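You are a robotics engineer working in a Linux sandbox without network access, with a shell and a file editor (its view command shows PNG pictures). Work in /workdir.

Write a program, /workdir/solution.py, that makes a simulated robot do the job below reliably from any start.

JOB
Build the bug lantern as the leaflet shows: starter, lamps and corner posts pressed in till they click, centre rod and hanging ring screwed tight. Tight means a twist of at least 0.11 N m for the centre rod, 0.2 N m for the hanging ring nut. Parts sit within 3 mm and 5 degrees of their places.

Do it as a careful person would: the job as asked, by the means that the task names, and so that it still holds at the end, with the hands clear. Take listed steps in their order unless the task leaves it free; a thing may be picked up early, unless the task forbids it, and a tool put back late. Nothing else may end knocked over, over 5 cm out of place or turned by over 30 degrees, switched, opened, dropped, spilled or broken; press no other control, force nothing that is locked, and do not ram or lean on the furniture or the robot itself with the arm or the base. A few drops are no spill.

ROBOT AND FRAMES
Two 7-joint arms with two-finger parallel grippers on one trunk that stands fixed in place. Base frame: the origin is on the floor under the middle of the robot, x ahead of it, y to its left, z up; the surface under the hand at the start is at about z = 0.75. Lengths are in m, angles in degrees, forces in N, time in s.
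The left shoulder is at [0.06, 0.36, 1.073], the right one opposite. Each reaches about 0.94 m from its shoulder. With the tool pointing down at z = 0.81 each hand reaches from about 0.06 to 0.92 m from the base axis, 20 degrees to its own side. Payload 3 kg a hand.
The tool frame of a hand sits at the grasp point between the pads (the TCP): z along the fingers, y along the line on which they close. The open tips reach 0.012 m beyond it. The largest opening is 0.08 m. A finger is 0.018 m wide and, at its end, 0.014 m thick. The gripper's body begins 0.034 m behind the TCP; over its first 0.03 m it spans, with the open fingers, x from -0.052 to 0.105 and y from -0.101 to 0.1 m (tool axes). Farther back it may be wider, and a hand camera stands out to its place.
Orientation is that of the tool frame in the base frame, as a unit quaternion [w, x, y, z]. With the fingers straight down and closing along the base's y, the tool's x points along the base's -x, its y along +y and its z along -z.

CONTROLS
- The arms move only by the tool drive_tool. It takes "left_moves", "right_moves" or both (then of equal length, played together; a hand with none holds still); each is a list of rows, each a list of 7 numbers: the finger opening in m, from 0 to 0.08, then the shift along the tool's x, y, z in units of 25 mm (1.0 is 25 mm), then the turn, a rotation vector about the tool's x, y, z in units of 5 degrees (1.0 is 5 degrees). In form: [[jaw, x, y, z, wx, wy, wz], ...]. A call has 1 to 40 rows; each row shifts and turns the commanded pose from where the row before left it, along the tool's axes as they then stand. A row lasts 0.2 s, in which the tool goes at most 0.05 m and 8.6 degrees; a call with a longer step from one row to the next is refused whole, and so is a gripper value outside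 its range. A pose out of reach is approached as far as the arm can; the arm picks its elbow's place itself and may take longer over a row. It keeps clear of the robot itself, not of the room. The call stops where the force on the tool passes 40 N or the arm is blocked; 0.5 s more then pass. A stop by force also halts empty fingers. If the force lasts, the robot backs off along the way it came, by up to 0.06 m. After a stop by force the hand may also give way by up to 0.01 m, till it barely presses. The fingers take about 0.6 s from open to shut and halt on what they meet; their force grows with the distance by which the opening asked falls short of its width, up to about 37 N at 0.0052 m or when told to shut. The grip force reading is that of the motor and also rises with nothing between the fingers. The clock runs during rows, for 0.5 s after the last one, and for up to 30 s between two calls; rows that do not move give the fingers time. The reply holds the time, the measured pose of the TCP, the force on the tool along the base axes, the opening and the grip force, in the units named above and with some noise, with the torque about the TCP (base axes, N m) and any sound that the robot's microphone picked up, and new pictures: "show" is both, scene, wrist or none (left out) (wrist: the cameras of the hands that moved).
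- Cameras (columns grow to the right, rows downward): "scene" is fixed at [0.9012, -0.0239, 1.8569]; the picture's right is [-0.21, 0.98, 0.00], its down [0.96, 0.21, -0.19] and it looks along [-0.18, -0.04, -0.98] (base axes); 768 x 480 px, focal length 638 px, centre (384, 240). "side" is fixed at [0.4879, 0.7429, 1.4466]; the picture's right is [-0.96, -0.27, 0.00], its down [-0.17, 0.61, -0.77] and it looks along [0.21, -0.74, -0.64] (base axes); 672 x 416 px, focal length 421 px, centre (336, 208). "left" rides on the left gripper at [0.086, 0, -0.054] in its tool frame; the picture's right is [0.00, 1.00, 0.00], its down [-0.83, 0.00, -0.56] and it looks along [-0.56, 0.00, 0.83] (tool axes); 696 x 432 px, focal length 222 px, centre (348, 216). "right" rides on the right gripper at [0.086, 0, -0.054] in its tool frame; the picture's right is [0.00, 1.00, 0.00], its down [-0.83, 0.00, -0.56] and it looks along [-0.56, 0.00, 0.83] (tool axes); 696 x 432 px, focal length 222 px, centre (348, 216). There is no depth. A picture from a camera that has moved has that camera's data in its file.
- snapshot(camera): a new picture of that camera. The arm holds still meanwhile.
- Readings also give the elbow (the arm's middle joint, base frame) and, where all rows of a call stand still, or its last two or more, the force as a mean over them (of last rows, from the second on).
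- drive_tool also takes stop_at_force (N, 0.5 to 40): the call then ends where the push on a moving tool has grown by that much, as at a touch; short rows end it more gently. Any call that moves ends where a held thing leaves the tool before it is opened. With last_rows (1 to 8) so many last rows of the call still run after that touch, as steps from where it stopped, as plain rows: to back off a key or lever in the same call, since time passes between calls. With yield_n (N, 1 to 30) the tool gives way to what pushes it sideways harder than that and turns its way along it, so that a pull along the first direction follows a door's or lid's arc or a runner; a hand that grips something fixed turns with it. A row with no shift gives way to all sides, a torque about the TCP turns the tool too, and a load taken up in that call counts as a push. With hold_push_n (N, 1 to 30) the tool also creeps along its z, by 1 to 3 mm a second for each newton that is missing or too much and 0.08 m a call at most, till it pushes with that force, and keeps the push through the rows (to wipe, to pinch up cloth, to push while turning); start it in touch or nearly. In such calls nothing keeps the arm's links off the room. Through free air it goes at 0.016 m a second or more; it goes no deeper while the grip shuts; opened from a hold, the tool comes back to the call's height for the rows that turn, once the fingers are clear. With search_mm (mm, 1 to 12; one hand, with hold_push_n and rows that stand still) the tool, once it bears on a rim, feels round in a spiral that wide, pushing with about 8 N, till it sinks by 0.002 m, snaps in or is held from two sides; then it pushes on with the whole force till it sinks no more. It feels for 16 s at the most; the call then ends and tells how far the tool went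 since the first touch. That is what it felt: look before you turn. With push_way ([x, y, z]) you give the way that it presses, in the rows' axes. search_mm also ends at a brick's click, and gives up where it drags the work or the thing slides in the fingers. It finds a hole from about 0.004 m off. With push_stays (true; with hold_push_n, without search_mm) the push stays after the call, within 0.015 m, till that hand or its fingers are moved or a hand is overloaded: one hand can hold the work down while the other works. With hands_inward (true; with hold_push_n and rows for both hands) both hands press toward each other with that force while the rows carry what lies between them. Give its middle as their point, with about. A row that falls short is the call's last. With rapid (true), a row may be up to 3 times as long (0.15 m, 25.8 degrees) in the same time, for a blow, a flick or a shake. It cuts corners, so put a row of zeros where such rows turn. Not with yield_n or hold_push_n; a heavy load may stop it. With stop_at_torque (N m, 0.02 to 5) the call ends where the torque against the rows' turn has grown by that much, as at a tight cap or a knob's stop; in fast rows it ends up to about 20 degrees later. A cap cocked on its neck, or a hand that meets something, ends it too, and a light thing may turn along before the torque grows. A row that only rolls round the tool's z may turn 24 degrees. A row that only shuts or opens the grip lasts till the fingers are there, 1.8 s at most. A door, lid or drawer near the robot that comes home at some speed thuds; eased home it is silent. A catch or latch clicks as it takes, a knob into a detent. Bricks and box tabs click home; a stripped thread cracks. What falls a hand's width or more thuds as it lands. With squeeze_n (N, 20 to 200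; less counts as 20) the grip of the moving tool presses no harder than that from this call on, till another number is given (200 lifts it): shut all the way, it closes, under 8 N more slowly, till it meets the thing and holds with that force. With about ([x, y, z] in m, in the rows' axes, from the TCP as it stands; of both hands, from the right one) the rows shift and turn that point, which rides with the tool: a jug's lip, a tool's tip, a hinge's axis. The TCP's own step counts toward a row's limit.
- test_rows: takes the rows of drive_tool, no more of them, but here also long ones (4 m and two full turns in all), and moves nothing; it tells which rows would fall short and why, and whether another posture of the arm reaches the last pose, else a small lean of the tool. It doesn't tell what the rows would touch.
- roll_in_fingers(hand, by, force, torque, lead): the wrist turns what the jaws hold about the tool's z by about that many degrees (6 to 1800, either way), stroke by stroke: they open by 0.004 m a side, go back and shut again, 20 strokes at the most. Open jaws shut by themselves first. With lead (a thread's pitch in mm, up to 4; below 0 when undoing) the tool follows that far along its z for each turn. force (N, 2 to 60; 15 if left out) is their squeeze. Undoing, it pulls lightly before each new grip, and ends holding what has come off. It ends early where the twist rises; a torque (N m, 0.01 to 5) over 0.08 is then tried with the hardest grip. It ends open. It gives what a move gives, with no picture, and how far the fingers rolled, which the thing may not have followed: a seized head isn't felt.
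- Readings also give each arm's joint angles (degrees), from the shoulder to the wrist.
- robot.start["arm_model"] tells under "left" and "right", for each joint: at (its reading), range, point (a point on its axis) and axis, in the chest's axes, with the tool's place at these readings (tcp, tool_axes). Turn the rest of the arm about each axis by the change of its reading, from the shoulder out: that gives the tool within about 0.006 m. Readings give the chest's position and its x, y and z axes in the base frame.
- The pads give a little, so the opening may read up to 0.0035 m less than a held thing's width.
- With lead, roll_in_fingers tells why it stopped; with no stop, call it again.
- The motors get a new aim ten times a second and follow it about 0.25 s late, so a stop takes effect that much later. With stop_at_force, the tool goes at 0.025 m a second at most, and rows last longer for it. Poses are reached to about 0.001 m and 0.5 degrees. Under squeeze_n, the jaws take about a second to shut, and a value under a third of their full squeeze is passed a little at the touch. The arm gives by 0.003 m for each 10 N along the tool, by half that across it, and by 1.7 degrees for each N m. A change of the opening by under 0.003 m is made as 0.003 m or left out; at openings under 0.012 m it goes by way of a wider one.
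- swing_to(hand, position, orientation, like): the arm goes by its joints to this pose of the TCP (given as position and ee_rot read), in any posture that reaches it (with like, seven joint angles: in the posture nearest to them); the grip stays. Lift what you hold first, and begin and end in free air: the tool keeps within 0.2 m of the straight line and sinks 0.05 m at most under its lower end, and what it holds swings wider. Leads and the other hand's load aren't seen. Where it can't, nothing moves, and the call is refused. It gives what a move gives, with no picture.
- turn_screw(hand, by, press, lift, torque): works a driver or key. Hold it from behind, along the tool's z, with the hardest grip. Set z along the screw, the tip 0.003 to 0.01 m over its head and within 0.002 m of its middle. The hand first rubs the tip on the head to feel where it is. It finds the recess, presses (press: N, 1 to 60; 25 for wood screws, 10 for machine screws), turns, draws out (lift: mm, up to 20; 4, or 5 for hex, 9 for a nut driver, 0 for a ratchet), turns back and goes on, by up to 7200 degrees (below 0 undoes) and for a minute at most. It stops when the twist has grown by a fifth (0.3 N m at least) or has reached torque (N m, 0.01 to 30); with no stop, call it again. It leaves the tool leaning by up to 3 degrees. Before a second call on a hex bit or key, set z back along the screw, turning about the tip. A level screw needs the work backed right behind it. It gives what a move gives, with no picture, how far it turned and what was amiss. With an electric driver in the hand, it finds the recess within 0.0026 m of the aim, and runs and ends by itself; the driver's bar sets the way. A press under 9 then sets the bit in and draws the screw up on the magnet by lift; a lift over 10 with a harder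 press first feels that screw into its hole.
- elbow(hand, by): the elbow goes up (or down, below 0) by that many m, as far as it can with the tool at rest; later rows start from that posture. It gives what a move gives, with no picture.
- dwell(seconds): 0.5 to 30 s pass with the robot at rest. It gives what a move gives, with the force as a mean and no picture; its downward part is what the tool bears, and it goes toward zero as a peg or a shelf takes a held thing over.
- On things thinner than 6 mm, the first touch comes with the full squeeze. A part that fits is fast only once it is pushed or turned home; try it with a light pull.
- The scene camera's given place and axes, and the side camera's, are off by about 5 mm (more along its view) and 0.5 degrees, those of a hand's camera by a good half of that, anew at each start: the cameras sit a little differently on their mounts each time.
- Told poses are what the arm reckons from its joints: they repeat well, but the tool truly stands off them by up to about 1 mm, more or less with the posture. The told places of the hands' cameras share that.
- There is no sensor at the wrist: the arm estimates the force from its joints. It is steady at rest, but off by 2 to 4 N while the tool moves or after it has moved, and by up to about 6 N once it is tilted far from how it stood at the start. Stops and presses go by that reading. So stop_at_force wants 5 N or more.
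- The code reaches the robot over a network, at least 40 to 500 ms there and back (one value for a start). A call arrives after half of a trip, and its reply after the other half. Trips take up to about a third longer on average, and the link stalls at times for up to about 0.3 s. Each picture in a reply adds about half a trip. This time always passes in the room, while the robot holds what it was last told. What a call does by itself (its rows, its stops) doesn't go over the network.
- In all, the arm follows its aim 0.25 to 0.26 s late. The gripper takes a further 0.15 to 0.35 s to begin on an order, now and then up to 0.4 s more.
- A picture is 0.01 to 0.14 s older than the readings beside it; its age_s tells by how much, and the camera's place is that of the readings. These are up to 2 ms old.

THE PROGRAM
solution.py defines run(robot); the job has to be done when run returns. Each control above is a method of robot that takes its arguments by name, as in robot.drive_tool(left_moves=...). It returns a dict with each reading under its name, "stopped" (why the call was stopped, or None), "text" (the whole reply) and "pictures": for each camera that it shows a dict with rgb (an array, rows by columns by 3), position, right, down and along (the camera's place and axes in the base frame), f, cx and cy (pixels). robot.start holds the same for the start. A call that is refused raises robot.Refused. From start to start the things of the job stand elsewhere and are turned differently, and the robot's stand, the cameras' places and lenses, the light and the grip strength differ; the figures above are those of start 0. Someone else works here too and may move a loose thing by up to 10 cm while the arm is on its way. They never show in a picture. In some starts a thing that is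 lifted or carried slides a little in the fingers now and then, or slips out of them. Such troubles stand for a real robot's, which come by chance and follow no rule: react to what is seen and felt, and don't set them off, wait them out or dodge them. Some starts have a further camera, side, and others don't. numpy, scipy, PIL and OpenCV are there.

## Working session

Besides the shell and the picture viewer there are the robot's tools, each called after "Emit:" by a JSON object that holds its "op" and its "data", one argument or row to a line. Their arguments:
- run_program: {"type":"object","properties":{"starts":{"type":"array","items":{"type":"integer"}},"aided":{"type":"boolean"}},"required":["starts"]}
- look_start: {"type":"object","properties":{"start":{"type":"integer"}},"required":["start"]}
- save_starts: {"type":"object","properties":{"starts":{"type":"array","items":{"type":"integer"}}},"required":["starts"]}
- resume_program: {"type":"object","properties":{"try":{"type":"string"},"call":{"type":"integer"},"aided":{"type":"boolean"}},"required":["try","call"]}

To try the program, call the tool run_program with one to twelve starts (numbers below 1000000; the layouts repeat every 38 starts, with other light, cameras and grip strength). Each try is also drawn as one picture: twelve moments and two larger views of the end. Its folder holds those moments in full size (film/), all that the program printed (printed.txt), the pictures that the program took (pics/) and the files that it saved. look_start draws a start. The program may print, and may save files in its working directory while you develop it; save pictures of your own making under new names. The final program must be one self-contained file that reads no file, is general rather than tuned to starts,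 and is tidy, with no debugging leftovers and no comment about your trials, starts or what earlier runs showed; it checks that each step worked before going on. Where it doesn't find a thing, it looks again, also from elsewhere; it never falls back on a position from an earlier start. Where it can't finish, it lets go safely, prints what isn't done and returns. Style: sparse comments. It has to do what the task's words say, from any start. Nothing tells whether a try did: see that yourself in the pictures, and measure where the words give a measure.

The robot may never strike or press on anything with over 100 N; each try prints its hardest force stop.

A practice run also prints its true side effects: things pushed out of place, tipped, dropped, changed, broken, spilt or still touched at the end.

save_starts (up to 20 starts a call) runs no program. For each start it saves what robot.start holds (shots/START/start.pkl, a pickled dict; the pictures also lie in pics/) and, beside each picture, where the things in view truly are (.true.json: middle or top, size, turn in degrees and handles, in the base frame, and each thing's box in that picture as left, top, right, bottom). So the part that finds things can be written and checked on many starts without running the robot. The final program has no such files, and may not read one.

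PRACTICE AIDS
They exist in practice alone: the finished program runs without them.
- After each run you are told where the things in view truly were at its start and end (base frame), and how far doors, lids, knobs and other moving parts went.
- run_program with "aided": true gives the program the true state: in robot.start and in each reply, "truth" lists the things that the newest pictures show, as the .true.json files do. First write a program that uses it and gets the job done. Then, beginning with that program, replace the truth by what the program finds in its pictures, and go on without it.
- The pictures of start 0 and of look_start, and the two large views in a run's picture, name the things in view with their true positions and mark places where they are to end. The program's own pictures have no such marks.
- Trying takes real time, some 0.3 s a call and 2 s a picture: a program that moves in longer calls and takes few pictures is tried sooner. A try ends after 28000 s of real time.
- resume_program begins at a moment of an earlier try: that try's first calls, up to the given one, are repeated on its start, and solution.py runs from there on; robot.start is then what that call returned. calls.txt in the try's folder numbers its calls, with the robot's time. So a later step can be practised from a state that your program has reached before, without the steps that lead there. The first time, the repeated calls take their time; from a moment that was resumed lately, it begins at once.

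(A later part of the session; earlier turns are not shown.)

```bash
cd /workdir; cat src/c_vision.py
```

```text
# ---------------------------------------------------------------- vision

MOUNT = frame([86.3, 0, -54.1], Y, unit(np.array([-0.8267, 0, -0.5627])), unit(np.array([-0.5627, 0, 0.8267])))
CREDIT, GOOD, SURE = 0.55, 0.78, 0.95

# Brightness, redness and blueness of each material against the table's wood (logarithms), with their spreads.
TINTS = {GREEN: (-0.6, -0.62, 0.12, 0.4, 0.12, 0.17), BLACK: (-1.2, -0.22, 0.33, 0.3, 0.1, 0.15),
         GREY: (0.1, -0.19, 0.29, 0.33, 0.06, 0.1), WOOD: (0.0, -0.01, 0.03, 0.35, 0.06, 0.11),
         VIOLET: (0.0, -0.08, 0.82, 0.35, 0.09, 0.17), BRASS: (-0.1, 0.0, -0.6, 0.45, 0.12, 0.24),
         RED: (-0.6, 0.5, 0.22, 0.4, 0.2, 0.18)}
TINT_OF = np.array([list(TINTS).index({CREAM: GREY, STEEL: GREY, WHITE: GREY, PAD: BLACK}.get(c, c)) for c in range(11)])
GLINT = len(TINTS)


class Camera:
    def __init__(self):
        self.mount, self.wood = MOUNT, None


class View:
    """One picture. For a hand's camera it also knows the tool's pose and how far the fingers stood apart."""

    def __init__(self, picture, source, gap=None):
        self.source, self.gap, self.f = source, gap, picture['f']
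        self.centre = np.array([picture['cx'], picture['cy']]) - 0.5
        self.image = cv2.GaussianBlur(picture['rgb'].astype(np.float32), (0, 0), 0.6)
        self.size = np.array(self.image.shape[1::-1])
        axes = Rotation.from_matrix(np.column_stack([picture[k] for k in ('right', 'down', 'along')])).as_matrix()
        self.tool = frame(1000 * np.array(picture['position']), *axes.T) @ inv(MOUNT)
        self.blockers = [] if gap is None else [(PALM, self.tool)] + finger_bodies(self.tool, gap)
        if source.wood is None:
            pixels = self.project(np.column_stack([RNG.uniform([600, -500], [900, 500], (4000, 2)), np.full(4000, TABLE)]))
            colours = np.log(sample(self.image, pixels[self.shows(pixels)][None])[0] + 8)
            order = np.argsort(colours[:, 2] - colours[:, 0])
            source.wood = np.median(colours[order[:len(order) // 3]], axis=0)

    @property
    def camera(self):
        return self.tool @ self.source.mount

    def tints(self):
        """For each pixel, how likely it shows each material, in per cent."""
        r, g, b = np.moveaxis(np.log(self.image + 8) - self.source.wood, 2, 0).astype(np.float32)
        traits = (r + g + b) / 3, r - g, b - g
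        odds = np.array([(1 + sum(((traits[k] - t[k]) / t[k + 3]) ** 2 for k in range(3)) / 6) ** -4.5 for t in TINTS.values()])
        return (100 * odds / (odds.sum(0) + 1e-3)).astype(np.uint8)

    def relief(self, bodies):
        """For each pixel, how high above the table it meets the hands or these bodies."""
        pixels = np.stack(np.meshgrid(*[np.arange(1.5, n, 4) for n in self.size]), -1)
        rays = self.rays(pixels.reshape(-1, 2))
        depth, _, _, owner = cast(self.camera[:3, 3], rays, self.blockers + bodies)
        height = (self.camera[2, 3] + depth * rays[:, 2] - TABLE) * (owner >= 0)
        return cv2.resize(cv2.dilate(height.reshape(pixels.shape[:2]), np.ones((2, 2))), tuple(self.size))

    def glints(self, bodies):
        """For each pixel, in per cent, how much it looks like steel: grey, with edges that are not these bodies'."""
        light = np.log(self.image.mean(2) + 20)
        edges = np.minimum(1, np.hypot(*np.gradient(light)) / 0.06) ** 2
        pixels = self.project(np.vstack([apply(T, shape.edges[:, 0]) for shape, T in bodies] or [np.zeros((1, 3))]))
        known = np.zeros(light.shape, np.uint8)
        known[tuple(np.rint(pixels[self.shows(pixels)]).astype(int).T[::-1])] = 1
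        fresh = 1 - cv2.dilate(known, np.ones((7, 7))).astype(np.float32)
        grey = self.tints[TINT_OF[[GREY, BLACK]]].sum(0, dtype=np.float32)
        return cv2.GaussianBlur(edges * grey * fresh, (0, 0), 2) / (cv2.GaussianBlur(fresh, (0, 0), 2) + 0.3)

    def project(self, points):
        p = apply(inv(self.camera), points)
        return self.centre + self.f * p[..., :2] / np.maximum(p[..., 2:], 1.0)

    def rays(self, pixels):
        return unit(np.insert((pixels - self.centre) / self.f, 2, 1.0, axis=-1)) @ self.camera[:3, :3].T

    def shows(self, pixels, margin=2):
        return ((pixels > margin) & (pixels < self.size - 1 - margin)).all(-1)


def sample(image, pixels, mode=cv2.INTER_LINEAR):
    p = pixels.astype(np.float32)
    return cv2.remap(image, p[..., 0], p[..., 1], mode, borderMode=cv2.BORDER_REPLICATE)


def across(view, points, tangents):
    pixels = view.project(points)
    step = view.project(points + 0.5 * tangents) - pixels
    return pixels, unit(step)[:, ::-1] * [1, -1], 2 * np.linalg.norm(step, axis=1)


def outline(view, shape, T, others, most=450):
    """The shape's edge points that should show in the view, with the colour step across each and a weight."""
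    origin = view.camera[:3, 3]
    edges = shape.edges
    sight = edges[:, 0] - apply(inv(T), origin)
    front = np.einsum('nkj,nj->nk', edges[:, 2:], sight) < 0
    sharp = np.einsum('nj,nj->n', edges[:, 2], edges[:, 3]) < 0.75
    edges = edges[(front[:, 0] != front[:, 1]) | (sharp & front[:, 0])]
    points = apply(T, edges[:, 0])
    pixels, normals, scale = across(view, points, edges[:, 1] @ T[:3, :3].T)
    keep = np.flatnonzero(view.shows(pixels) & (RNG.random(len(edges)) < 1.2 * scale))[:4 * most]
    edges, points, pixels, normals = edges[keep], points[keep], pixels[keep], normals[keep]
    probes = np.vstack([pixels, pixels - 0.9 * normals, pixels + 0.9 * normals])
    found = cast(origin, view.rays(probes), [(shape, T)] + others)
    depth, colour, normal, owner = (a.reshape(3, len(edges), *a.shape[1:]) for a in found)
    distance = np.linalg.norm(points - origin, axis=1)
    seen = (depth[0] > distance - 1.2) & ((owner[1] == 0) | (owner[2] == 0))
    seen &= ~((owner[1:] != 0) & (depth[1:] < distance - 4)).any(0)
    step, mean = COLOURS[colour[2]] - COLOURS[colour[1]], COLOURS[colour[2]] + COLOURS[colour[1]]
    level = np.linalg.norm(mean, axis=1, keepdims=True)
    brighter = (step * mean).sum(1, keepdims=True) / level ** 2
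    by_hue = (abs(brighter) < 0.25) | ((colour[1:] == GREEN).any(0) & (colour[1:] == GREY).any(0))[:, None]
    step = step - by_hue * brighter * mean
    vague = (colour[1:] == STEEL).any(0) | ((colour[1:] == WHITE).any(0) & (abs(brighter[:, 0]) < 0.25))
    signed = (np.linalg.norm(step, axis=1) > 0.06 * level[:, 0]) & ~vague
    step = unit(step) * np.where(by_hue, 1.8, 1.0) * signed[:, None]
    crease = (normal[1] * normal[2]).sum(1) < 0.8
    weight = np.where(signed, 1.0, np.where(colour[1] != colour[2], 0.7, 0.3 * crease)) * seen
    keep = np.flatnonzero(weight)[:most]
    return edges[keep, :2], step[keep], weight[keep]


def peaks(view, pixels, normals, steps, reach):
    """Offsets and strengths of the clearest edges on a line across each pixel."""
    offsets = np.arange(-2 * reach - 3, 2 * reach + 4) / 2
    profile = sample(view.image, pixels[:, None] + offsets[:, None] * normals[:, None], cv2.INTER_CUBIC)
    change = profile[:, 2:] - profile[:, :-2]
    signed = np.einsum('nmc,nc->nm', change, steps)
    slope = np.where(steps.any(1)[:, None], signed, np.linalg.norm(change, axis=2))
    a, b, c = slope[:, :-2], slope[:, 1:-1], slope[:, 2:]
    top = (b > a) & (b >= c) & (b > 0)
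    place = offsets[2:-2] + top * 0.25 * (a - c) / np.minimum(a - 2 * b + c, -1e-6)
    relative = top * b / (np.linalg.norm(profile[:, 2:-2], axis=2) + 30)
    strength = relative ** 2 / (relative ** 2 + 0.035 ** 2)
    strength *= (0.55 + 0.45 * relative / (relative.max(1, keepdims=True) + 1e-6))
    best = np.argsort(-strength, axis=1)[:, :2 + reach // 2]
    return np.take_along_axis(place, best, 1), np.take_along_axis(strength, best, 1)


def nearest(moves, places, strengths, blur):
    error = places - moves[..., None]
    match = strengths * np.exp(-0.5 * (error / blur) ** 2)
    k = match.argmax(-1)[..., None]
    return np.take_along_axis(error, k, -1)[..., 0], np.take_along_axis(match, k, -1)[..., 0]


def fit(shape, T, views, others, sigma, about=None, blocked=True):
    """Moves the shape onto the edges in the views. sigma says how far off it may be along and round the axes
    of the frame `about`. Returns the pose, the share of its edges that were found and the information matrix."""
    about = T @ shift(shape.middle) if about is None else about
    sigma = np.asarray(sigma, float)
    start, d, quality, information = inv(about) @ T, np.zeros(6), 0.0, np.zeros((6, 6))
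    lines = None
    for stage in range(3):
        F = about @ twist(d * sigma)
        T = F @ start
        if stage < 2:
            lines = [(v, *outline(v, shape, T, others + (v.blockers if blocked else []), 600 // (len(views) + 1)))
                     for v in views]
            lines = [line for line in lines if len(line[1]) > 5]
        if not lines:
            return T, 0.0, information
        rows = []
        for view, edges, steps, weight in lines:
            points = apply(T, edges[:, 0])
            pixels, normals, _ = across(view, points, edges[:, 1] @ T[:3, :3].T)
            moved = [points + 0.1 * a for a in about[:3, :3].T]
            moved += [points + np.radians(0.1) * np.cross(a, points - F[:3, 3]) for a in about[:3, :3].T]
            rows.append((view, pixels, normals, steps, 10 * ((view.project(np.array(moved)) - pixels) * normals).sum(2).T))
        raw = np.vstack([r[4] for r in rows])
        J, weight = raw * sigma, np.concatenate([line[3] for line in lines])
        spread = np.percentile(np.linalg.norm(J, axis=1), 85)
        reach = int(np.clip(2.5 * spread, 3, 24)) if stage == 0 else 3
        places, strengths = (np.vstack(a) for a in zip(*[peaks(*r[:4], reach) for r in rows]))
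        weight = weight / weight.sum()
        tries, blurs = np.zeros((1, 6)), [1.2, 0.9, 0.7, 0.7, 0.7]
        if stage == 0:
            blur = np.clip(spread / 4, 1.0, 2.5)
            grid = np.arange(-reach, reach + 0.1, 0.5)
            table = nearest(np.tile(grid[:, None], len(J)), places, strengths, blur)[1]
            tries = RNG.normal(size=(2500, 6)) * RNG.uniform(0.4, 1.3, (2500, 1)) * (sigma > 0)
            cells = np.clip(np.rint(2 * (tries @ J.T + reach)), 0, len(grid) - 1).astype(int)
            score = table[cells, np.arange(len(J))] @ weight - 0.004 * (tries ** 2).sum(1)
            tries = np.vstack([np.zeros(6), tries[np.argsort(-score)[:15]]])
            blurs = np.geomspace(blur, 0.8, 7)
        for blur in blurs:
            error, match = nearest(tries @ J.T, places, strengths, blur)
            w = 250 * match * weight
            H = np.einsum('kn,ni,nj->kij', w, J, J, optimize=True) + np.eye(6)
            tries = tries + np.linalg.solve(H, ((w * error) @ J - tries - d)[..., None])[..., 0]
        match = nearest(tries @ J.T, places, strengths, 0.8)[1]
        k = np.argmax(match @ weight - 0.004 * ((tries + d) ** 2).sum(1))
        d, quality = d + tries[k], match[k] @ weight
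        information = raw.T @ (raw * (250 * match[k] * weight)[:, None])
    return about @ twist(d * sigma) @ start, quality, information


def colour_match(shape, T, views, others):
    """How well the pictures' colours agree with the shape where it should show."""
    points = apply(T, shape.skin[RNG.integers(len(shape.skin), size=300)] * 0.9 + 0.1 * shape.middle)
    tints, odds = [], []
    for view in views:
        pixels = view.project(points)
        pixels = pixels[view.shows(pixels)]
        _, colour, _, owner = cast(view.camera[:3, 3], view.rays(pixels), [(shape, T)] + others + view.blockers)
        column, row = np.rint(pixels[owner == 0]).astype(int).T
        tints += list(TINT_OF[colour[owner == 0]])
        odds += list(view.tints[TINT_OF[colour[owner == 0]], row, column] / 100)
    tints, odds = np.array(tints), np.array(odds)
    return np.average(odds, weights=np.bincount(tints)[tints] ** -0.5) if len(odds) > 15 else 0.0


def contrast(shape, A, B, views, others):
    """From -1 to 1: how much better the colours suit pose A than pose B, where the two would differ."""
    points, gains = np.vstack([apply(T, shape.skin[::2] * 0.96 + 0.04 * shape.middle) for T in (A, B)]), [np.zeros(20)]
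    for view in views:
        pixels = view.project(points)
        pixels = pixels[view.shows(pixels)]
        a, b = (TINT_OF[cast(view.camera[:3, 3], view.rays(pixels), [(shape, T)] + others + view.blockers)[1]] for T in (A, B))
        column, row = np.rint(pixels).astype(int).T
        gains.append((view.tints[a, row, column] / 100 - view.tints[b, row, column] / 100)[a != b])
    return np.concatenate(gains).mean()


def marks(shape, T):
    """Points in the shape with their tints, and points round it, as rows of x, y, z, tint and weight."""
    low, high = apply(T, shape.skin).min(0), apply(T, shape.skin).max(0)
    aims = apply(T, shape.skin[RNG.integers(len(shape.skin), size=900)] * 0.93 + 0.07 * shape.middle)
    eye = (low + high) / 2 + [-170, 0, 300]
    rays = unit(aims - eye)
    depth, colour, _, owner = cast(eye, rays, [(shape, T)])
    points, tints = (eye + rays * depth[:, None])[owner == 0], np.where(colour == STEEL, GLINT, TINT_OF[colour])[owner == 0]
    share = np.bincount(tints)[tints] ** -0.8 * np.where(tints == TINT_OF[GREY], 0.25, 1)
    pick = RNG.choice(len(points), 48, p=share / share.sum())
    rows = np.column_stack([points[pick, :2], 5 * np.rint(points[pick, 2] / 5), tints[pick], np.full(48, 1 / 48)])
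    flat = apply(T, shape.skin)[:, :2]
    rim = cv2.convexHull(flat.astype(np.float32))[:, 0].astype(float)
    rim = np.vstack([rim, rim[:1]])
    length = np.r_[0, np.cumsum(np.linalg.norm(np.diff(rim, axis=0), axis=1))]
    rim = np.column_stack([np.interp(np.linspace(0, length[-1], 24, endpoint=False), length, c) for c in rim.T])
    rim += 9 * unit(np.roll(rim, -1, 0) - np.roll(rim, 1, 0))[:, ::-1] * [1, -1]
    main = np.bincount(tints[pick]).argmax()
    return np.vstack([rows, np.column_stack([rim, np.full((24, 3), [10, main, -0.9 / 24])])])


def seeds(kind, views, region, others):
    """The poses on the table within the region (x0, x1, y0, y1) whose colours suit the kind best."""
    cell, pad = 2.5, int(kind.shape.radius / 2.5) + 8
    xs, ys = (np.arange(a - pad * cell, b + pad * cell, cell) for a, b in (region[:2], region[2:]))
    size = len(xs) - 2 * pad, len(ys) - 2 * pad
    marked = [marks(kind.shape, rest) for rest in kind.rests]
    wanted, reliefs = np.unique(np.vstack(marked)[:, 2:4], axis=0), [view.relief(others) for view in views]
    layers = [[*view.tints, view.glints(others) if GLINT in wanted[:, 1] else None] for view in views]
    charts, found = {}, []
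    for z in np.unique(wanted[:, 0]):
        tints = wanted[wanted[:, 0] == z, 1].astype(int)
        level, odds, weight = np.stack(np.broadcast_arrays(xs[:, None], ys, TABLE + 2 + z), -1), 0.02, 0.15
        for view, relief, layer in zip(views, reliefs, layers):
            pixels = view.project(level)
            seen = view.shows(pixels) * (sample(relief, pixels) < 12 + 0.6 * z)
            odds, weight = odds + seen / 100 * [sample(layer[tint], pixels) for tint in tints], weight + seen
        charts.update({(z, tint): cv2.GaussianBlur(np.float32(chart / weight), (0, 0), 0.8) for tint, chart in zip(tints, odds)})
    for rest, rows in zip(kind.rests, marked):
        for yaw in np.arange(-kind.swivel, kind.swivel, 90 / int(kind.shape.radius / 10 + 3)):
            score = np.zeros(size, np.float32)
            cells = np.rint(apply(turn(Z, yaw), rows[:, :3])[:, :2] / cell).astype(int) + pad
            for (i, j), (_, _, z, tint, share) in zip(cells, rows):
                score += share * charts[z, tint][i:i + size[0], j:j + size[1]]
            tops = np.argwhere(score == cv2.dilate(score, np.ones((9, 9))))
            tops = tops[np.argsort(-score[tuple(tops.T)])[:4]]
            found += [(score[i, j], shift(xs[i + pad], ys[j + pad], TABLE + 2) @ turn(Z, yaw) @ rest) for i, j in tops]
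    found.sort(key=lambda f: -f[0])
    return [T for score, T in found if score > 0.5 * found[0][0]]


def alike(kind, A, B, distance, angle):
    if np.linalg.norm(apply(A, kind.shape.middle) - apply(B, kind.shape.middle)) > distance:
        return False
    return max(np.trace((A @ S)[:3, :3].T @ B[:3, :3]) for S in kind.turns) > 1 + 2 * np.cos(np.radians(angle))


def clearest(views, shape, T, others, count=3):
    """The views that show most of the shape."""
    points = apply(T, shape.skin[RNG.integers(len(shape.skin), size=60)] * 0.9 + 0.1 * shape.middle)

    def merit(view):
        pixels = view.project(points)
        depth, _, _, owner = cast(view.camera[:3, 3], view.rays(pixels), [(shape, T)] + others + view.blockers)
        return ((owner == 0) * view.shows(pixels) / depth).sum()

    return views if len(views) <= count else sorted(views, key=merit)[-count:]


def settle(kind, T, views, others, side, height=0.3, tilt=0.1):
    """Fits a resting thing that may be so far off sideways, in height and in tilt. Returns its pose and credit."""
    shape = kind.shape
    about, views = shift(apply(T, shape.middle)), clearest(views, shape, T, others)
    T, quality, _ = fit(shape, T, views, others, [side, side, height, tilt, tilt, 60 * side / shape.radius], about)
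    return T, quality / kind.quality * min(1.0, 0.25 + colour_match(shape, T, views, others))


def track(kind, T, views, others, sides=(1.5, 4, 9)):
    """Fits a resting thing near its pose, casting wider until it shows clearly."""
    best, tilt = (T, 0.0), kind.rocks if T[2, 2] < 0.999 else 0.1
    for side in sides:
        found = settle(kind, T, views, others, side, 0.3 + tilt * kind.shape.radius / 200, tilt)
        if side > 2:
            found = settle(kind, found[0], views, others, 1.2, 0.3, tilt / 2)
        best = found if found[1] > best[1] + 0.04 else best
        if best[1] > SURE:
            break
    return best


def search(kind, views, region, others, taken=(), hints=()):
    """The likeliest pose of a thing of this kind in the region, away from the poses already taken."""
    tried, best, radius, solid = [], (None, 0.0), kind.shape.radius, skin_of(others)
    spacing = 8 + np.ptp(kind.shape.skin[:, :2], axis=0).min() / 2
    sigmas = [(5, 6, 6), (3, 3, 3), (1.5, 1.5, 1.5)] if kind.propped else [(3 + radius / 35, 1.5, 60 / radius), (1.8, 1, 60 / radius)]
    for T in [*hints, *seeds(kind, views, region, others)]:
        nearby = [S for S in tried if alike(kind, T, S, radius, 180)]
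        if (len(nearby) > 5 + 6 * kind.propped or any(alike(kind, T, S, 8 + radius / 20, 20 - 10 * kind.propped) for S in nearby)
                or any(alike(kind, T, S, spacing, 180) for S in taken)):
            continue
        tried.append(T)
        for sigma in sigmas:
            T, credit = settle(kind, T, views, others, *sigma)
        credit *= 1 - min(0.5, kind.shape.holds(apply(inv(T), solid), 2.5) / 60)
        if kind.propped and credit > best[1]:
            credit = (credit + min(settle(kind, T, [view], others, 0.5)[1] for view in clearest(views, kind.shape, T, others))) / 2
        if credit > best[1] and not any(alike(kind, T, S, spacing, 180) for S in taken):
            best = T, credit
        if len(tried) - len(hints) >= (4 if best[1] > SURE + 0.15 else 8 if best[1] > GOOD else 20):
            break
    return best


def calibrate(views, base=None):
    """Finds how a hand's camera sits on its mount, from the fingers and, if it is known, the base in its pictures."""
    source, terms = views[0].source, []

    def term(view, T, information, about, doubt):
        spread = np.linalg.inv(information + 1e-3 * np.eye(6)) + np.diag(np.square(doubt))
        return view.tool, inv(view.camera) @ about, inv(T) @ about, np.linalg.cholesky(np.linalg.inv(spread)).T

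    def misses(d):
        mount, moved = MOUNT @ twist(d[:6]), twist(np.r_[d[6:9], 0, 0, d[9]])
        rows = [W @ untwist(inv(tool @ mount @ seen) @ (base @ moved if on_base else tool) @ local)
                for on_base, (tool, seen, local, W) in terms]
        return np.concatenate(rows + [d[:6] / [3, 3, 3, 0.3, 0.3, 0.3], d[6:] / [9, 9, 0.7, 9]])

    for view in views:
        pair, T = finger_pair(view.gap), view.tool
        for sigma in ([3, 3, 3, 0.1, 0.1, 0.1], [1, 1, 1, 0.2, 0.2, 0.2]):
            T, quality, information = fit(pair, T, [view], [], sigma, view.tool, blocked=False)
        if quality > 0.6:
            terms.append((False, term(view, T, information, T, [0.9, 0.3, 1.0, 0.08, 0.5, 0.08])))
        if base is not None:
            about = base @ shift(0, 0, 35)
            T, quality, information = fit(BASE, base, [view], [], [2, 2, 1, 0.25, 0.25, 0.7], about)
            if quality > 0.35:
                terms.append((True, term(view, T, information, T @ shift(0, 0, 35), [0.5, 0.5, 0.5, 0.1, 0.1, 0.1])))
    source.mount = MOUNT @ twist(least_squares(misses, np.zeros(10), loss='soft_l1').x[:6])
```

```bash
cd /workdir; cat src/d_hand.py src/z_dev.py src/y_drop.py
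```

```text
# ---------------------------------------------------------------- arms and hands

class Setback(Exception):
    """A step did not go as planned."""


class Missing(Setback):
    """A search of the whole table came to nothing."""


class Arm:
    """One arm's kinematics, for many postures at once."""

    def __init__(self, start, name):
        model = start['arm_model'][name]
        chest = frame(1000 * np.array(start['chest position']), *start['chest axes'])
        self.zero = np.array(model['at'], float)
        self.points = apply(chest, 1000 * np.array(model['point']))
        self.axes = unit(np.array(model['axis']) @ chest[:3, :3].T)
        self.tool = chest @ frame(1000 * np.array(model['tcp']), *model['tool_axes'])
        self.low, self.high = (np.array(model['range']) + [9, -9]).T
        self.low[3] = 34

    def forward(self, joints):
        """The tool's pose, and a point and the direction of each joint's axis."""
        R, t, points, axes = np.tile(np.eye(3), (len(joints), 1, 1)), np.zeros((len(joints), 3)), [], []
        for p, a, angle in zip(self.points, self.axes, np.radians(joints - self.zero).T[:, :, None, None]):
            points.append(R @ p + t)
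            axes.append(R @ a)
            K = np.cross(np.eye(3), a)
            R = R @ (np.eye(3) + np.sin(angle) * K + (1 - np.cos(angle)) * K @ K)
            t = points[-1] - R @ p
        T = np.tile(np.eye(4), (len(joints), 1, 1))
        T[:, :3, :3], T[:, :3, 3] = R, t
        return T @ self.tool, np.stack(points, 1), np.stack(axes, 1)

    def guess(self, goals):
        reach = goals[:, :3, 3] - 200 * goals[:, :3, 2] - self.points[0]
        joints = np.tile([0.0, 30, 0, 80, 0, 70, 0], (len(goals), 1))
        joints[:, 0] = np.degrees(np.arctan2(reach[:, 1], reach[:, 0])) * np.sign(self.axes[0, 2])
        T, _, axes = self.forward(joints)
        rest = Rotation.from_matrix(goals[:, :3, :3] @ T[:, :3, :3].transpose(0, 2, 1)).as_quat()
        roll = 2 * np.degrees(np.arctan2((rest[:, :3] * axes[:, 6]).sum(1), rest[:, 3]))
        middle = (self.low[6] + self.high[6]) / 2
        joints[:, 6] = np.clip(middle + wrap(roll - middle), self.low[6], self.high[6])
        return joints

    def solve(self, goals, joints=None):
        """Joint angles for the goals, and by how much the tool then misses each."""
        joints = self.guess(goals) if joints is None else np.tile(joints, (len(goals), 1))
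        for _ in range(30):
            T, points, axes = self.forward(joints)
            swing = Rotation.from_matrix(goals[:, :3, :3] @ T[:, :3, :3].transpose(0, 2, 1)).as_rotvec()
            error = np.hstack([goals[:, :3, 3] - T[:, :3, 3], 300 * swing])
            if abs(error).max() < 0.05:
                break
            J = np.concatenate([np.cross(axes, T[:, None, :3, 3] - points), 300 * axes], 2)
            for _ in range(2):
                step = np.degrees(J @ np.linalg.solve(J.transpose(0, 2, 1) @ J + 100 * np.eye(6), error[..., None]))[..., 0]
                J = J * ~((joints <= self.low) & (step < 0) | (joints >= self.high) & (step > 0))[..., None]
            step /= np.maximum(1, abs(step).max(1, keepdims=True) / 15)
            joints = np.clip(joints + step, self.low, self.high)
        return joints, np.linalg.norm(error, axis=1)

    def knuckles(self, joints):
        """Middles of balls of radius LINK that cover the wrist and the forearm."""
        T, points, axes = self.forward(joints)
        wrist, back = points[:, 5], unit(points[:, 3] - points[:, 5])
        balls = [wrist + d * back + s * axes[:, 5] for d in (0, 90, 180, 280) for s in (-40, 40)]
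        return np.stack(balls + [(wrist + T[:, :3, 3] - 207 * T[:, :3, 2]) / 2], 1)


class Hand:
    def __init__(self, robot, name):
        self.robot, self.name, self.side = robot, name, 1 if name == 'left' else -1
        self.arm, self.camera, self.jaw = Arm(robot.start, name), Camera(), 80.0
        self.part = self.grip = self.source = self.taken = None
        self.clicks = 0
        self.read(robot.start)

    def read(self, reply):
        w, x, y, z = reply[self.name + '_ee_rot']
        self.pose = frame(1000 * np.array(reply[self.name + '_position']), *Rotation.from_quat([x, y, z, w]).as_matrix().T)
        self.joints = np.array(reply[self.name + '_joint angles'])
        self.gap = 1000 * reply[self.name + '_finger_gap']
        self.force = np.array(reply[self.name + '_wrist_force'])
        self.torque = np.array(reply[self.name + '_torque'])
        self.stopped = reply['stopped'] or ''
        self.clicks += 'snap' in str(reply.get('heard'))

    def rows(self, poses, stride=45.0):
        rows, here = [], self.pose
        for goal in poses:
            d = untwist(inv(here) @ goal)
            count = int(max(np.linalg.norm(d[:3]) / stride, np.linalg.norm(d[3:]) / 8.2)) + 1
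            rows += [np.r_[d[:3] @ turn(d[3:], k / count)[:3, :3], d[3:]] / count for k in range(count)]
            here = goal
        return rows

    def scaled(self, rows):
        jaw = min(float(self.jaw), 80) / 1000
        return {self.name + '_moves': [[jaw, *(row / [25, 25, 25, 5, 5, 5]).tolist()] for row in rows]}

    def drive(self, rows, still=0, **options):
        """Plays the rows. Returns whether a stop that was asked for ended them."""
        rows = list(rows) + [np.zeros(6)] * still
        for first in range(0, len(rows), 40):
            self.read(self.robot.drive_tool(**self.scaled(rows[first:first + 40]), **options))
            if 'left the tool' in self.stopped or (self.stopped and not options):
                raise Setback(f'the {self.name} hand {self.stopped}')
            if self.stopped:
                return True
        return False

    def move(self, *poses, stride=45.0, still=0, **options):
        return self.drive(self.rows(poses, stride), still, **options)

    def lift(self, height):
        self.move(above(self.pose, height), still=2)

    def roll(self, angle):
        count = int(abs(angle) / 23) + 1
        self.drive([np.r_[np.zeros(5), angle / count]] * count)

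    def lower(self, goal, beyond, slack, force=6):
        """Comes down to the goal or until something bears. Returns how far above the goal it ended."""
        for _ in range(4):
            before = self.pose[2, 3]
            stopped = self.move(above(goal, -beyond), stop_at_force=force)
            if not stopped or self.pose[2, 3] - goal[2, 3] < slack or before - self.pose[2, 3] < 1:
                break
        return self.pose[2, 3] - goal[2, 3]

    def feel(self):
        """Feels round for the opening that the held part stands over."""
        self.drive([], 6, hold_push_n=9, search_mm=5, push_way=(-self.pose[2, :3]).tolist())

    def press(self, clicks, idle):
        """Pushes straight down, giving way sideways, until there has been a further click."""
        start, pushed = self.pose[:3, 3], np.zeros(3)
        while self.clicks == clicks and pushed[2] > -45:
            spare = 39 - np.linalg.norm(self.force)
            step = np.r_[np.clip(0.15 * (self.force - idle)[:2], -1, 1), -9 if spare < 2 else -min(3, spare / 2.5)]
            pushed += step
            if self.move(shift(step) @ self.pose, stop_at_force=40):
                return
        self.move(shift(self.pose[:3, 3] - start - pushed) @ self.pose)

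    def tug(self):
        """Whether the held part stays where it is under a light pull."""
        self.drive([], 2)
        before = self.pose[2, 3]
        self.lift(4)
        rise = self.pose[2, 3] - before
        note('  tug', round(rise, 2))  # dev
        self.lift(-4)
        return rise < 2.5

    def swing(self, goal):
        x, y, z, w = Rotation.from_matrix(goal[:3, :3]).as_quat().tolist()
        like = self.arm.solve(goal[None])[0][0].tolist()
        self.read(self.robot.swing_to(hand=self.name, position=(goal[:3, 3] / 1000).tolist(), orientation=[w, x, y, z], like=like))
        self.drive([], 2)

    def falls_short(self, poses):
        rows = self.rows(poses)
        return len(rows) <= 40 and 'short by' in self.robot.test_rows(**self.scaled(rows))['text']

    def open(self, width):
        self.jaw = width
        self.drive([], 1)

    def look(self):
        view = View(self.robot.snapshot(camera=self.name)['pictures'][self.name], self.camera, self.gap)
        self.pose = view.tool
        return view

    def bodies(self):
        return [(BODY, self.pose)] + finger_bodies(self.pose, self.gap)


# ================================================================ development hooks
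import pickle, time, traceback, sys, os
np.set_printoptions(precision=1, suppress=True, linewidth=220)
LOG, DUMP, W0, SPY, CAP = None, None, time.time(), None, 3300
TRUE_NAMES = {'base': 'bug lantern base', 'roof': 'lantern roof', 'starter': 'lamp starter', 'lamp': 'violet lamp'}


def note(*a):
    print('%5.0f %5.0f %4.0f' % (time.time() - W0, SPY.t if SPY else 0, time.process_time()), *a, file=LOG, flush=True)


def brief(T):
    return '%s z%s yaw %.1f' % (T[:3, 3], (T[:3, 2] * 100).round().astype(int), yaw_of(T))


def versus(kind, pose):
    if pose is None or not SPY:
        return ''
    mid = apply(pose, kind.shape.middle)
    ts = [t for t in SPY.truth or [] if t['name'] == TRUE_NAMES.get(kind.name, kind.name)]
    if not ts:
        return ''
    t = min(ts, key=lambda t: np.linalg.norm(1000 * np.array(t['centre']) - mid))
    return 'ERR %s tilt %.1f/%s yaw %.1f/%s' % (mid - 1000 * np.array(t['centre']), angle_between(pose[:3, 2], Z), t['tilt'], yaw_of(pose), t['yaw'])


def log_view(job, hand, view):
    if DUMP:
        pic = dict(SPY.picture)
        pic['rgb'] = cv2.imencode('.png', pic['rgb'])[1].tobytes()
        state = [(t.kind.name, t.pose if t.known else None, getattr(t.holder, 'name', None) or (t.holder.kind.name if t.holder else None)) for t in job.things]
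        pickle.dump(dict(pic=pic, hand=hand.name, gap=hand.gap, mount=hand.camera.mount, wood=hand.camera.wood, state=state, truth=SPY.truth, t=SPY.t,
                         other=(job.other(hand).pose, job.other(hand).gap)), DUMP)
        DUMP.flush()
    SPY.views += 1
    note('  view', SPY.views - 1, hand.name)


def log_fit(job, thing, pose, credit, tag='refit'):
    note(' ', tag, thing.kind.name, '%.2f' % credit, '' if pose is None else brief(pose), versus(thing.kind, pose))


def log_mounts(job):
    for h in job.hands:
        note('mount', h.name, untwist(inv(MOUNT) @ h.camera.mount).round(2).tolist())


def log_sight(job, hand, k, T, q):
    note('  sight%d %.2f' % (k, q), untwist(inv(hand.pose) @ T @ inv(hand.taken)), versus(hand.part.kind, T))


def grip_text(g):
    return 'spot(%g,%g,w%g) at %s along %s x %s skew %g drag %s cost %.1f' % (g.spot.x, g.spot.z, g.spot.width, g.tool[:3, 3], (100 * g.tool[:3, 2]).round(), (100 * g.tool[:3, 0]).round(), g.skew, g.drag and np.round(g.drag), g.cost) + (' SCOOP open %.0f' % g.opening if g.scoop else '')


def log_pick(job, hand, part, grip):
    T = grip.at(part.pose)
    note('PICK', part.kind.name, hand.name, grip_text(grip), 'lean %.0f' % angle_between(T[:3, 2], -Z), hand.arm.solve(T[None])[0][0].round())


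def log_placing(job, hand, p):
    T = above(p.holder.pose @ p.seat, p.early) @ inv(hand.part.place)
    note('PLACE', hand.part.kind.name, hand.name, p.seat[:3, 3], 'early', p.early, 'cost %.1f' % p.cost, 'lean %.0f' % angle_between(T[:3, 2], -Z),
         'room %.1f' % room(skin_of(job.bodies(hand.part)), T, hand.grip.release), hand.arm.solve(T[None])[0][0].round())


def dev_turns():
    return [(t['name'][-4:], t['yaw'], round(1000 * t['centre'][2])) for t in SPY.truth or [] if t['name'] in ('bug lantern base', 'centre rod') or 'ring' in t['name']]


class Spy:
    def __init__(s, robot):
        s.robot, s.start, s.Refused, s.t, s.truth, s.views, s.n = robot, robot.start, robot.Refused, 0, robot.start.get('truth'), 0, 0
        s.all_truth, s.tcps = {}, [np.zeros(3)]
        s.learn()

    def learn(s, r=None):
        tcps = [1000 * np.array(r[h + '_position']) for h in ('left', 'right')] if r and 'left_position' in r else s.tcps
        s.tcps = tcps
        for t in s.truth or []:
            c, old = 1000 * np.array(t['centre']), s.all_truth.setdefault(t['name'], [])
            if not any(np.linalg.norm(c - o) < 8 for o in old):
                if old and min(np.linalg.norm(c - p) for p in tcps) > 125:
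                    note('JUMP', t['name'], c, t['yaw'], t['tilt'], 'nearest before', min(old, key=lambda o: np.linalg.norm(c - o)))
                old.append(c)

    def __getattr__(s, name):
        def call(**k):
            s.n += 1
            try:
                r = getattr(s.robot, name)(**k)
            except s.Refused as e:
                note('    REFUSED', name, e)
                raise
            s.truth, s.t = r.get('truth', s.truth), r.get('time_s', s.t)
            s.learn(r)
            if s.t > CAP:
                raise TimeoutError
            if name == 'snapshot':
                s.picture = r['pictures'][k['camera']]
            elif name == 'test_rows':
                note('    #%d test' % s.n, r['text'][:200])
            else:
                h = k.get('hand') or ('left' if 'left_moves' in k else 'right')
                opts = {a: b for a, b in k.items() if not a.endswith('moves') and a not in ('hand', 'position', 'orientation', 'like')}
                extra = {a: b for a, b in r.items() if a in ('heard', 'fingers rolled', 'strokes', 'stops so far', h + '_mean force') or (name == 'roll_in_fingers' and not a.startswith(('left', 'right', 'chest', 'tr', 'te', 'pi', 'ti')))}
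                note('    #%d' % s.n, h[0], name[:5], len(k.get(h + '_moves', [])), opts or '', 1000 * np.array(r[h + '_position']), 'q', np.array(r[h + '_joint angles']).round().astype(int),
                     'F', r[h + '_wrist_force'], 'T', r[h + '_torque'], 'gap %.1f/%.0f' % (1000 * r[h + '_finger_gap'], r[h + '_grasp_force']), (r['stopped'] or '')[:130], extra or '')
            return r
        return call


def dev_run(robot, only=None, files=True):
    global LOG, DUMP, SPY
    if files:
        LOG, DUMP = open('log.txt', 'w'), open('views.pkl', 'wb')
    SPY = Spy(robot)
    job = Job(SPY)
    persist, advance = job.persist, job.advance

    def skipping(step, done=lambda: True, setbacks=14):
        try:
            persist(step, done, setbacks)
        except StopIteration:
            pass

    def filtered(name):
        if only and not only(job, name):
            raise StopIteration
        advance(name)
    job.persist, job.advance = skipping, filtered
    try:
        try:
            job.build()
        except (Setback, robot.Refused) as e:
            note('GAVE UP', e)
        job.withdraw()
        note('FINISHED', [p.kind.name for p in job.parts if not p.done])
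    except Exception:
        note('CRASH', traceback.format_exc())
    return job


def run(robot):
    dev_run(robot)

# ================================================================ practice: parts are let fall on purpose
def which_start(robot):
    for n in range(40):
        d = pickle.load(open(f'/workdir/shots/{n}/start.pkl', 'rb'))
        if all(np.allclose(d[k], robot.start[k], atol=2e-4) for k in ('left_position', 'right_position')) and np.allclose(d['pictures']['scene']['position'], robot.start['pictures']['scene']['position'], atol=1e-4):
            return n


def save_state(job, tag):
    holders = job.things + job.hands
    start = {k: v for k, v in job.robot.start.items() if k in ('arm_model', 'chest position', 'chest axes')}
    pickle.dump(dict(start=start, things=[(t.place, t.holder and holders.index(t.holder), t.done, t.turned, t.fallen) for t in job.things], middle=job.middle, call=SPY.n,
                     cams=[(h.camera.mount, h.camera.wood, h.jaw) for h in job.hands]), open(f'/workdir/tmp/states/{tag}.pkl', 'wb'))
    note('STATE', tag, 'call', SPY.n)


def load_job(robot, tag):
    global LOG, DUMP, SPY
    LOG, DUMP = open('log.txt', 'w'), open('views.pkl', 'wb')
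    S = pickle.load(open(f'/workdir/tmp/states/{tag}.pkl', 'rb'))
    SPY = Spy(robot)
    SPY.start = {**S['start'], **robot.start}
    job = Job(SPY)
    holders = job.things + job.hands
    for t, (t.place, h, t.done, t.turned, t.fallen) in zip(job.things, S['things']):
        t.holder = None if h is None else holders[h]
    for h, (h.camera.mount, h.camera.wood, h.jaw) in zip(job.hands, S['cams']):
        pass
    job.middle = S['middle']
    return job


def let_fall(job, hand, rng):
    part, poses = hand.part, [above(hand.pose, 44), above(hand.pose, 88)]
    side, spin = rng.normal(size=2) * 9, rng.normal(size=3) * [1.5, 3, 2]
    for k in range(3):
        poses.append(shift(side, 22) @ poses[-1] @ turn(spin))
    rows = hand.scaled(hand.rows(poses, 49))
    for row in list(rows.values())[0][rng.integers(1, 3):]:
        row[0] = min(0.08, hand.gap / 1000 + 0.03)
    hand.read(job.robot.drive_tool(**rows))
    hand.open(0)
    note('LET FALL', part.kind.name)
```

```bash
cd /workdir; ls runs | tail -30 | tr '\n' ' '; echo; cat tmp/ev.sh; for d in runs/*012* runs/*014*; do [ -f $d/log.txt ] && echo "$d $(grep -c 'PLACE guard' $d/log.txt) felt $(grep -c ' felt ' $d/log.txt)"; done; ls runs/$(ls runs | tail -1)
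```

```text
012_start80 012_start81 012_start82 012_start85 012_start90 012_start98 013_start0 013_start1 013_start10 013_start11 013_start12 013_start2 013_start3 013_start4 013_start5 013_start6 013_start8 013_start9 014_start0 014_start1 014_start13 014_start14 014_start15 014_start18 014_start2 014_start21 014_start28 014_start3 014_start34 014_start9 
#!/bin/bash
# ev.sh RUNDIR t0 t1 [width]
awk -v a=$2 -v b=$3 '$2>=a && $2<=b' /workdir/runs/$1/log.txt | grep 'PICK\|LAY\|HAND OVER\|SETBACK\|LET FALL\|DONE\|BACK\|GAVE\|DRAGGED\|seek\|JUMP\|bad grip\|felt' | cut -c7-12,17- | sed 's/  */ /g; s/drag None //; s/skew 0 //; s/\[ /[/g; s/-0\. /0 /g; s/\. / /g; s/\.\]/]/g' | cut -c1-${4:-170}
runs/012_start101 4 felt 1
runs/012_start103 4 felt 1
runs/012_start104 4 felt 0
runs/012_start110 4 felt 2
runs/012_start113 4 felt 1
runs/012_start78 0 felt 0
runs/012_start80 4 felt 2
runs/012_start81 4 felt 1
runs/012_start82 4 felt 1
runs/012_start85 4 felt 1
runs/012_start90 4 felt 1
runs/012_start98 4 felt 1
runs/014_start0 0 felt 1
runs/014_start1 0 felt 0
runs/014_start13 2 felt 1
runs/014_start14 0 felt 0
runs/014_start15 0 felt 1
runs/014_start18 4 felt 3
runs/014_start2 0 felt 0
runs/014_start21 0 felt 0
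runs/014_start28 0 felt 0
runs/014_start3 6 felt 8
runs/014_start34 0 felt 0
runs/014_start9 0 felt 0
calls.txt
film
film.png
log.txt
pics
printed.txt
solution.py
views.pkl
```

```bash
cd /workdir; for d in runs/012* runs/014*; do awk -v d=$(basename $d) '/PICK/{pick=$0} /PLACE/{pl=$0} /  lowered/{lo=$NF} / felt /{split(pick,a,"spot"); split(a[2],b,")"); split(pl,c,"PLACE"); $1="";$3=""; print d, b[1], substr(c[2],1,70), "low", lo, $0}' $d/log.txt; done | sed 's/  */ /g' | cut -c1-170
```

```text
012_start101 (0,91,w27 lamp right [-34. 0. 30.] early 0 cost 3.9 lean 0 room 3.5 [ 40. 5 low 13.8 700 felt 2.9 [ 2.3 -3.5]
012_start103 (0,91,w27 lamp right [34. 0. 30.] early 0 cost 7.3 lean 15 room 5.4 [ 23. 34. low 12.4 569 felt 1.9 [ 1.3 -1.7]
012_start110 (37,100,w3 guard panel left [ -0. -66. 44.] early 0 cost 4.6 lean 0 room 7.0 [ low 105.0 955 felt 0.2 [ 0.4 -0.8]
012_start110 (0,36,w27.6 roof right [ 0. 0. 144.] early 0 cost 3.6 lean 0 room 12.0 [ 34. low 24.7 1034 felt 0.9 [-1. 1.3]
012_start113 (0,91,w27 lamp right [34. 0. 30.] early 0 cost 3.2 lean 0 room 4.4 [ 37. 48. low 11.7 480 felt 1.3 [0.2 1.8]
012_start80 (0,31,w20.8 starter right [ 0. -48. 30.] early 0 cost 5.3 lean 10 room 4.1 [ 3 low 7.6 381 felt 1.3 [-1.3 -2.2]
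012_start80 (0,36,w27.6 roof right [ 0. 0. 144.] early 0 cost 3.6 lean 0 room 12.0 [ 29. low 24.8 1039 felt 1.3 [1.5 1.7]
012_start81 (37,100,w3 guard panel left [ -0. -66. 44.] early 0 cost 4.7 lean 0 room 6.1 [ low 105.6 840 felt 1.3 [0.5 0.3]
012_start82 (0,104,w20 corner post left [-66. 66. 30.] early 0 cost 2.9 lean 0 room 11.4 [ low 13.7 737 felt 1.4 [ 0.8 -3.3]
012_start85 (0,36,w27.6 roof right [ 0. 0. 144.] early 0 cost 3.6 lean 0 room 12.0 [ 34. low 25.5 1009 felt 1.8 [1.9 1.2]
012_start90 (0,104,w20 corner post left [ 66. -66. 30.] early 0 cost 4.2 lean 0 room 12.0 [ low 12.9 776 felt -1.0 [-5.1 -1.5]
012_start98 (0,36,w27.6 roof right [ 0. 0. 144.] early 0 cost 3.6 lean 0 room 12.0 [ 29. low 10.3 944 felt 0.8 [1.9 4.6]
014_start0 (0,31,w20.8 starter right [ 0. -48. 30.] early 0 cost 5.1 lean 10 room 4.8 [ 4 low 7.4 373 felt 0.6 [-1.4 0.4]
014_start13 (37,100,w3 guard panel left [ 0. 66. 44.] early 0 cost 3.4 lean 0 room 6.8 [ 25. low 104.1 1183 felt 0.2 [1.5 0. ]
014_start15 (0,31,w20.8 starter right [ 0. -48. 30.] early 0 cost 5.2 lean 10 room 4.2 [ 4 low 8.0 512 felt 1.1 [-0.8 0.1]
014_start18 (0,31,w20.8 starter right [ 0. -48. 30.] early 0 cost 5.6 lean 10 room 3.8 [ 4 low 7.9 266 felt 1.5 [-1.3 -0.7]
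014_start18 (0,16,w20 corner post right [ 66. -66. 30.] early 0 cost 4.3 lean 0 room 11.4 low 14.1 1001 felt 0.6 [-0.4 -1.7]
014_start18 (37,100,w3 guard panel left [ 0. 66. 44.] early 0 cost 3.3 lean 0 room 7.2 [ 28. low 7.3 1156 felt 6.2 [-3. -3.1]
014_start3 (37,100,w3 guard panel left [66. -0. 44.] early 0 cost 4.1 lean 0 room 7.5 [ 34 low 100.0 1091 felt 82.1 [-4.9 -1.7]
014_start3 (37,100,w3 guard panel left [66. -0. 44.] early 0 cost 4.1 lean 0 room 7.5 [ 34 low 99.5 1110 felt 84.7 [-3.5 -2.7]
014_start3 (37,100,w3 guard panel left [-42. 78. 4.] early 0 cost 4.4 lean 9 room 12.0 [ low 18.9 1138 felt 0.4 [ 0. -2.1]
014_start3 (37,100,w3 guard panel left [-66. 0. 44.] early 0 cost 3.9 lean 0 room 6.7 [ low 105.7 1172 felt 91.1 [-0.5 -1.5]
014_start3 (37,100,w3 guard panel left [-66. 0. 44.] early 0 cost 3.9 lean 0 room 6.7 [ low 105.3 1192 felt 84.7 [-4.2 -2.4]
014_start3 (37,100,w3 guard panel left [-42. 78. 4.] early 0 cost 4.2 lean 6 room 12.0 [ low 3.2 1232 felt 0.4 [ 4.4 -2.3]
014_start3 (37,100,w3 guard panel left [-66. 0. 44.] early 0 cost 4.0 lean 0 room 6.3 [ low 100.2 1272 felt 84.7 [-1.6 -1.9]
014_start3 (37,100,w3 guard panel left [-66. 0. 44.] early 0 cost 4.0 lean 0 room 6.3 [ low 102.7 1293 felt 0.7 [-0. -2.3]
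```

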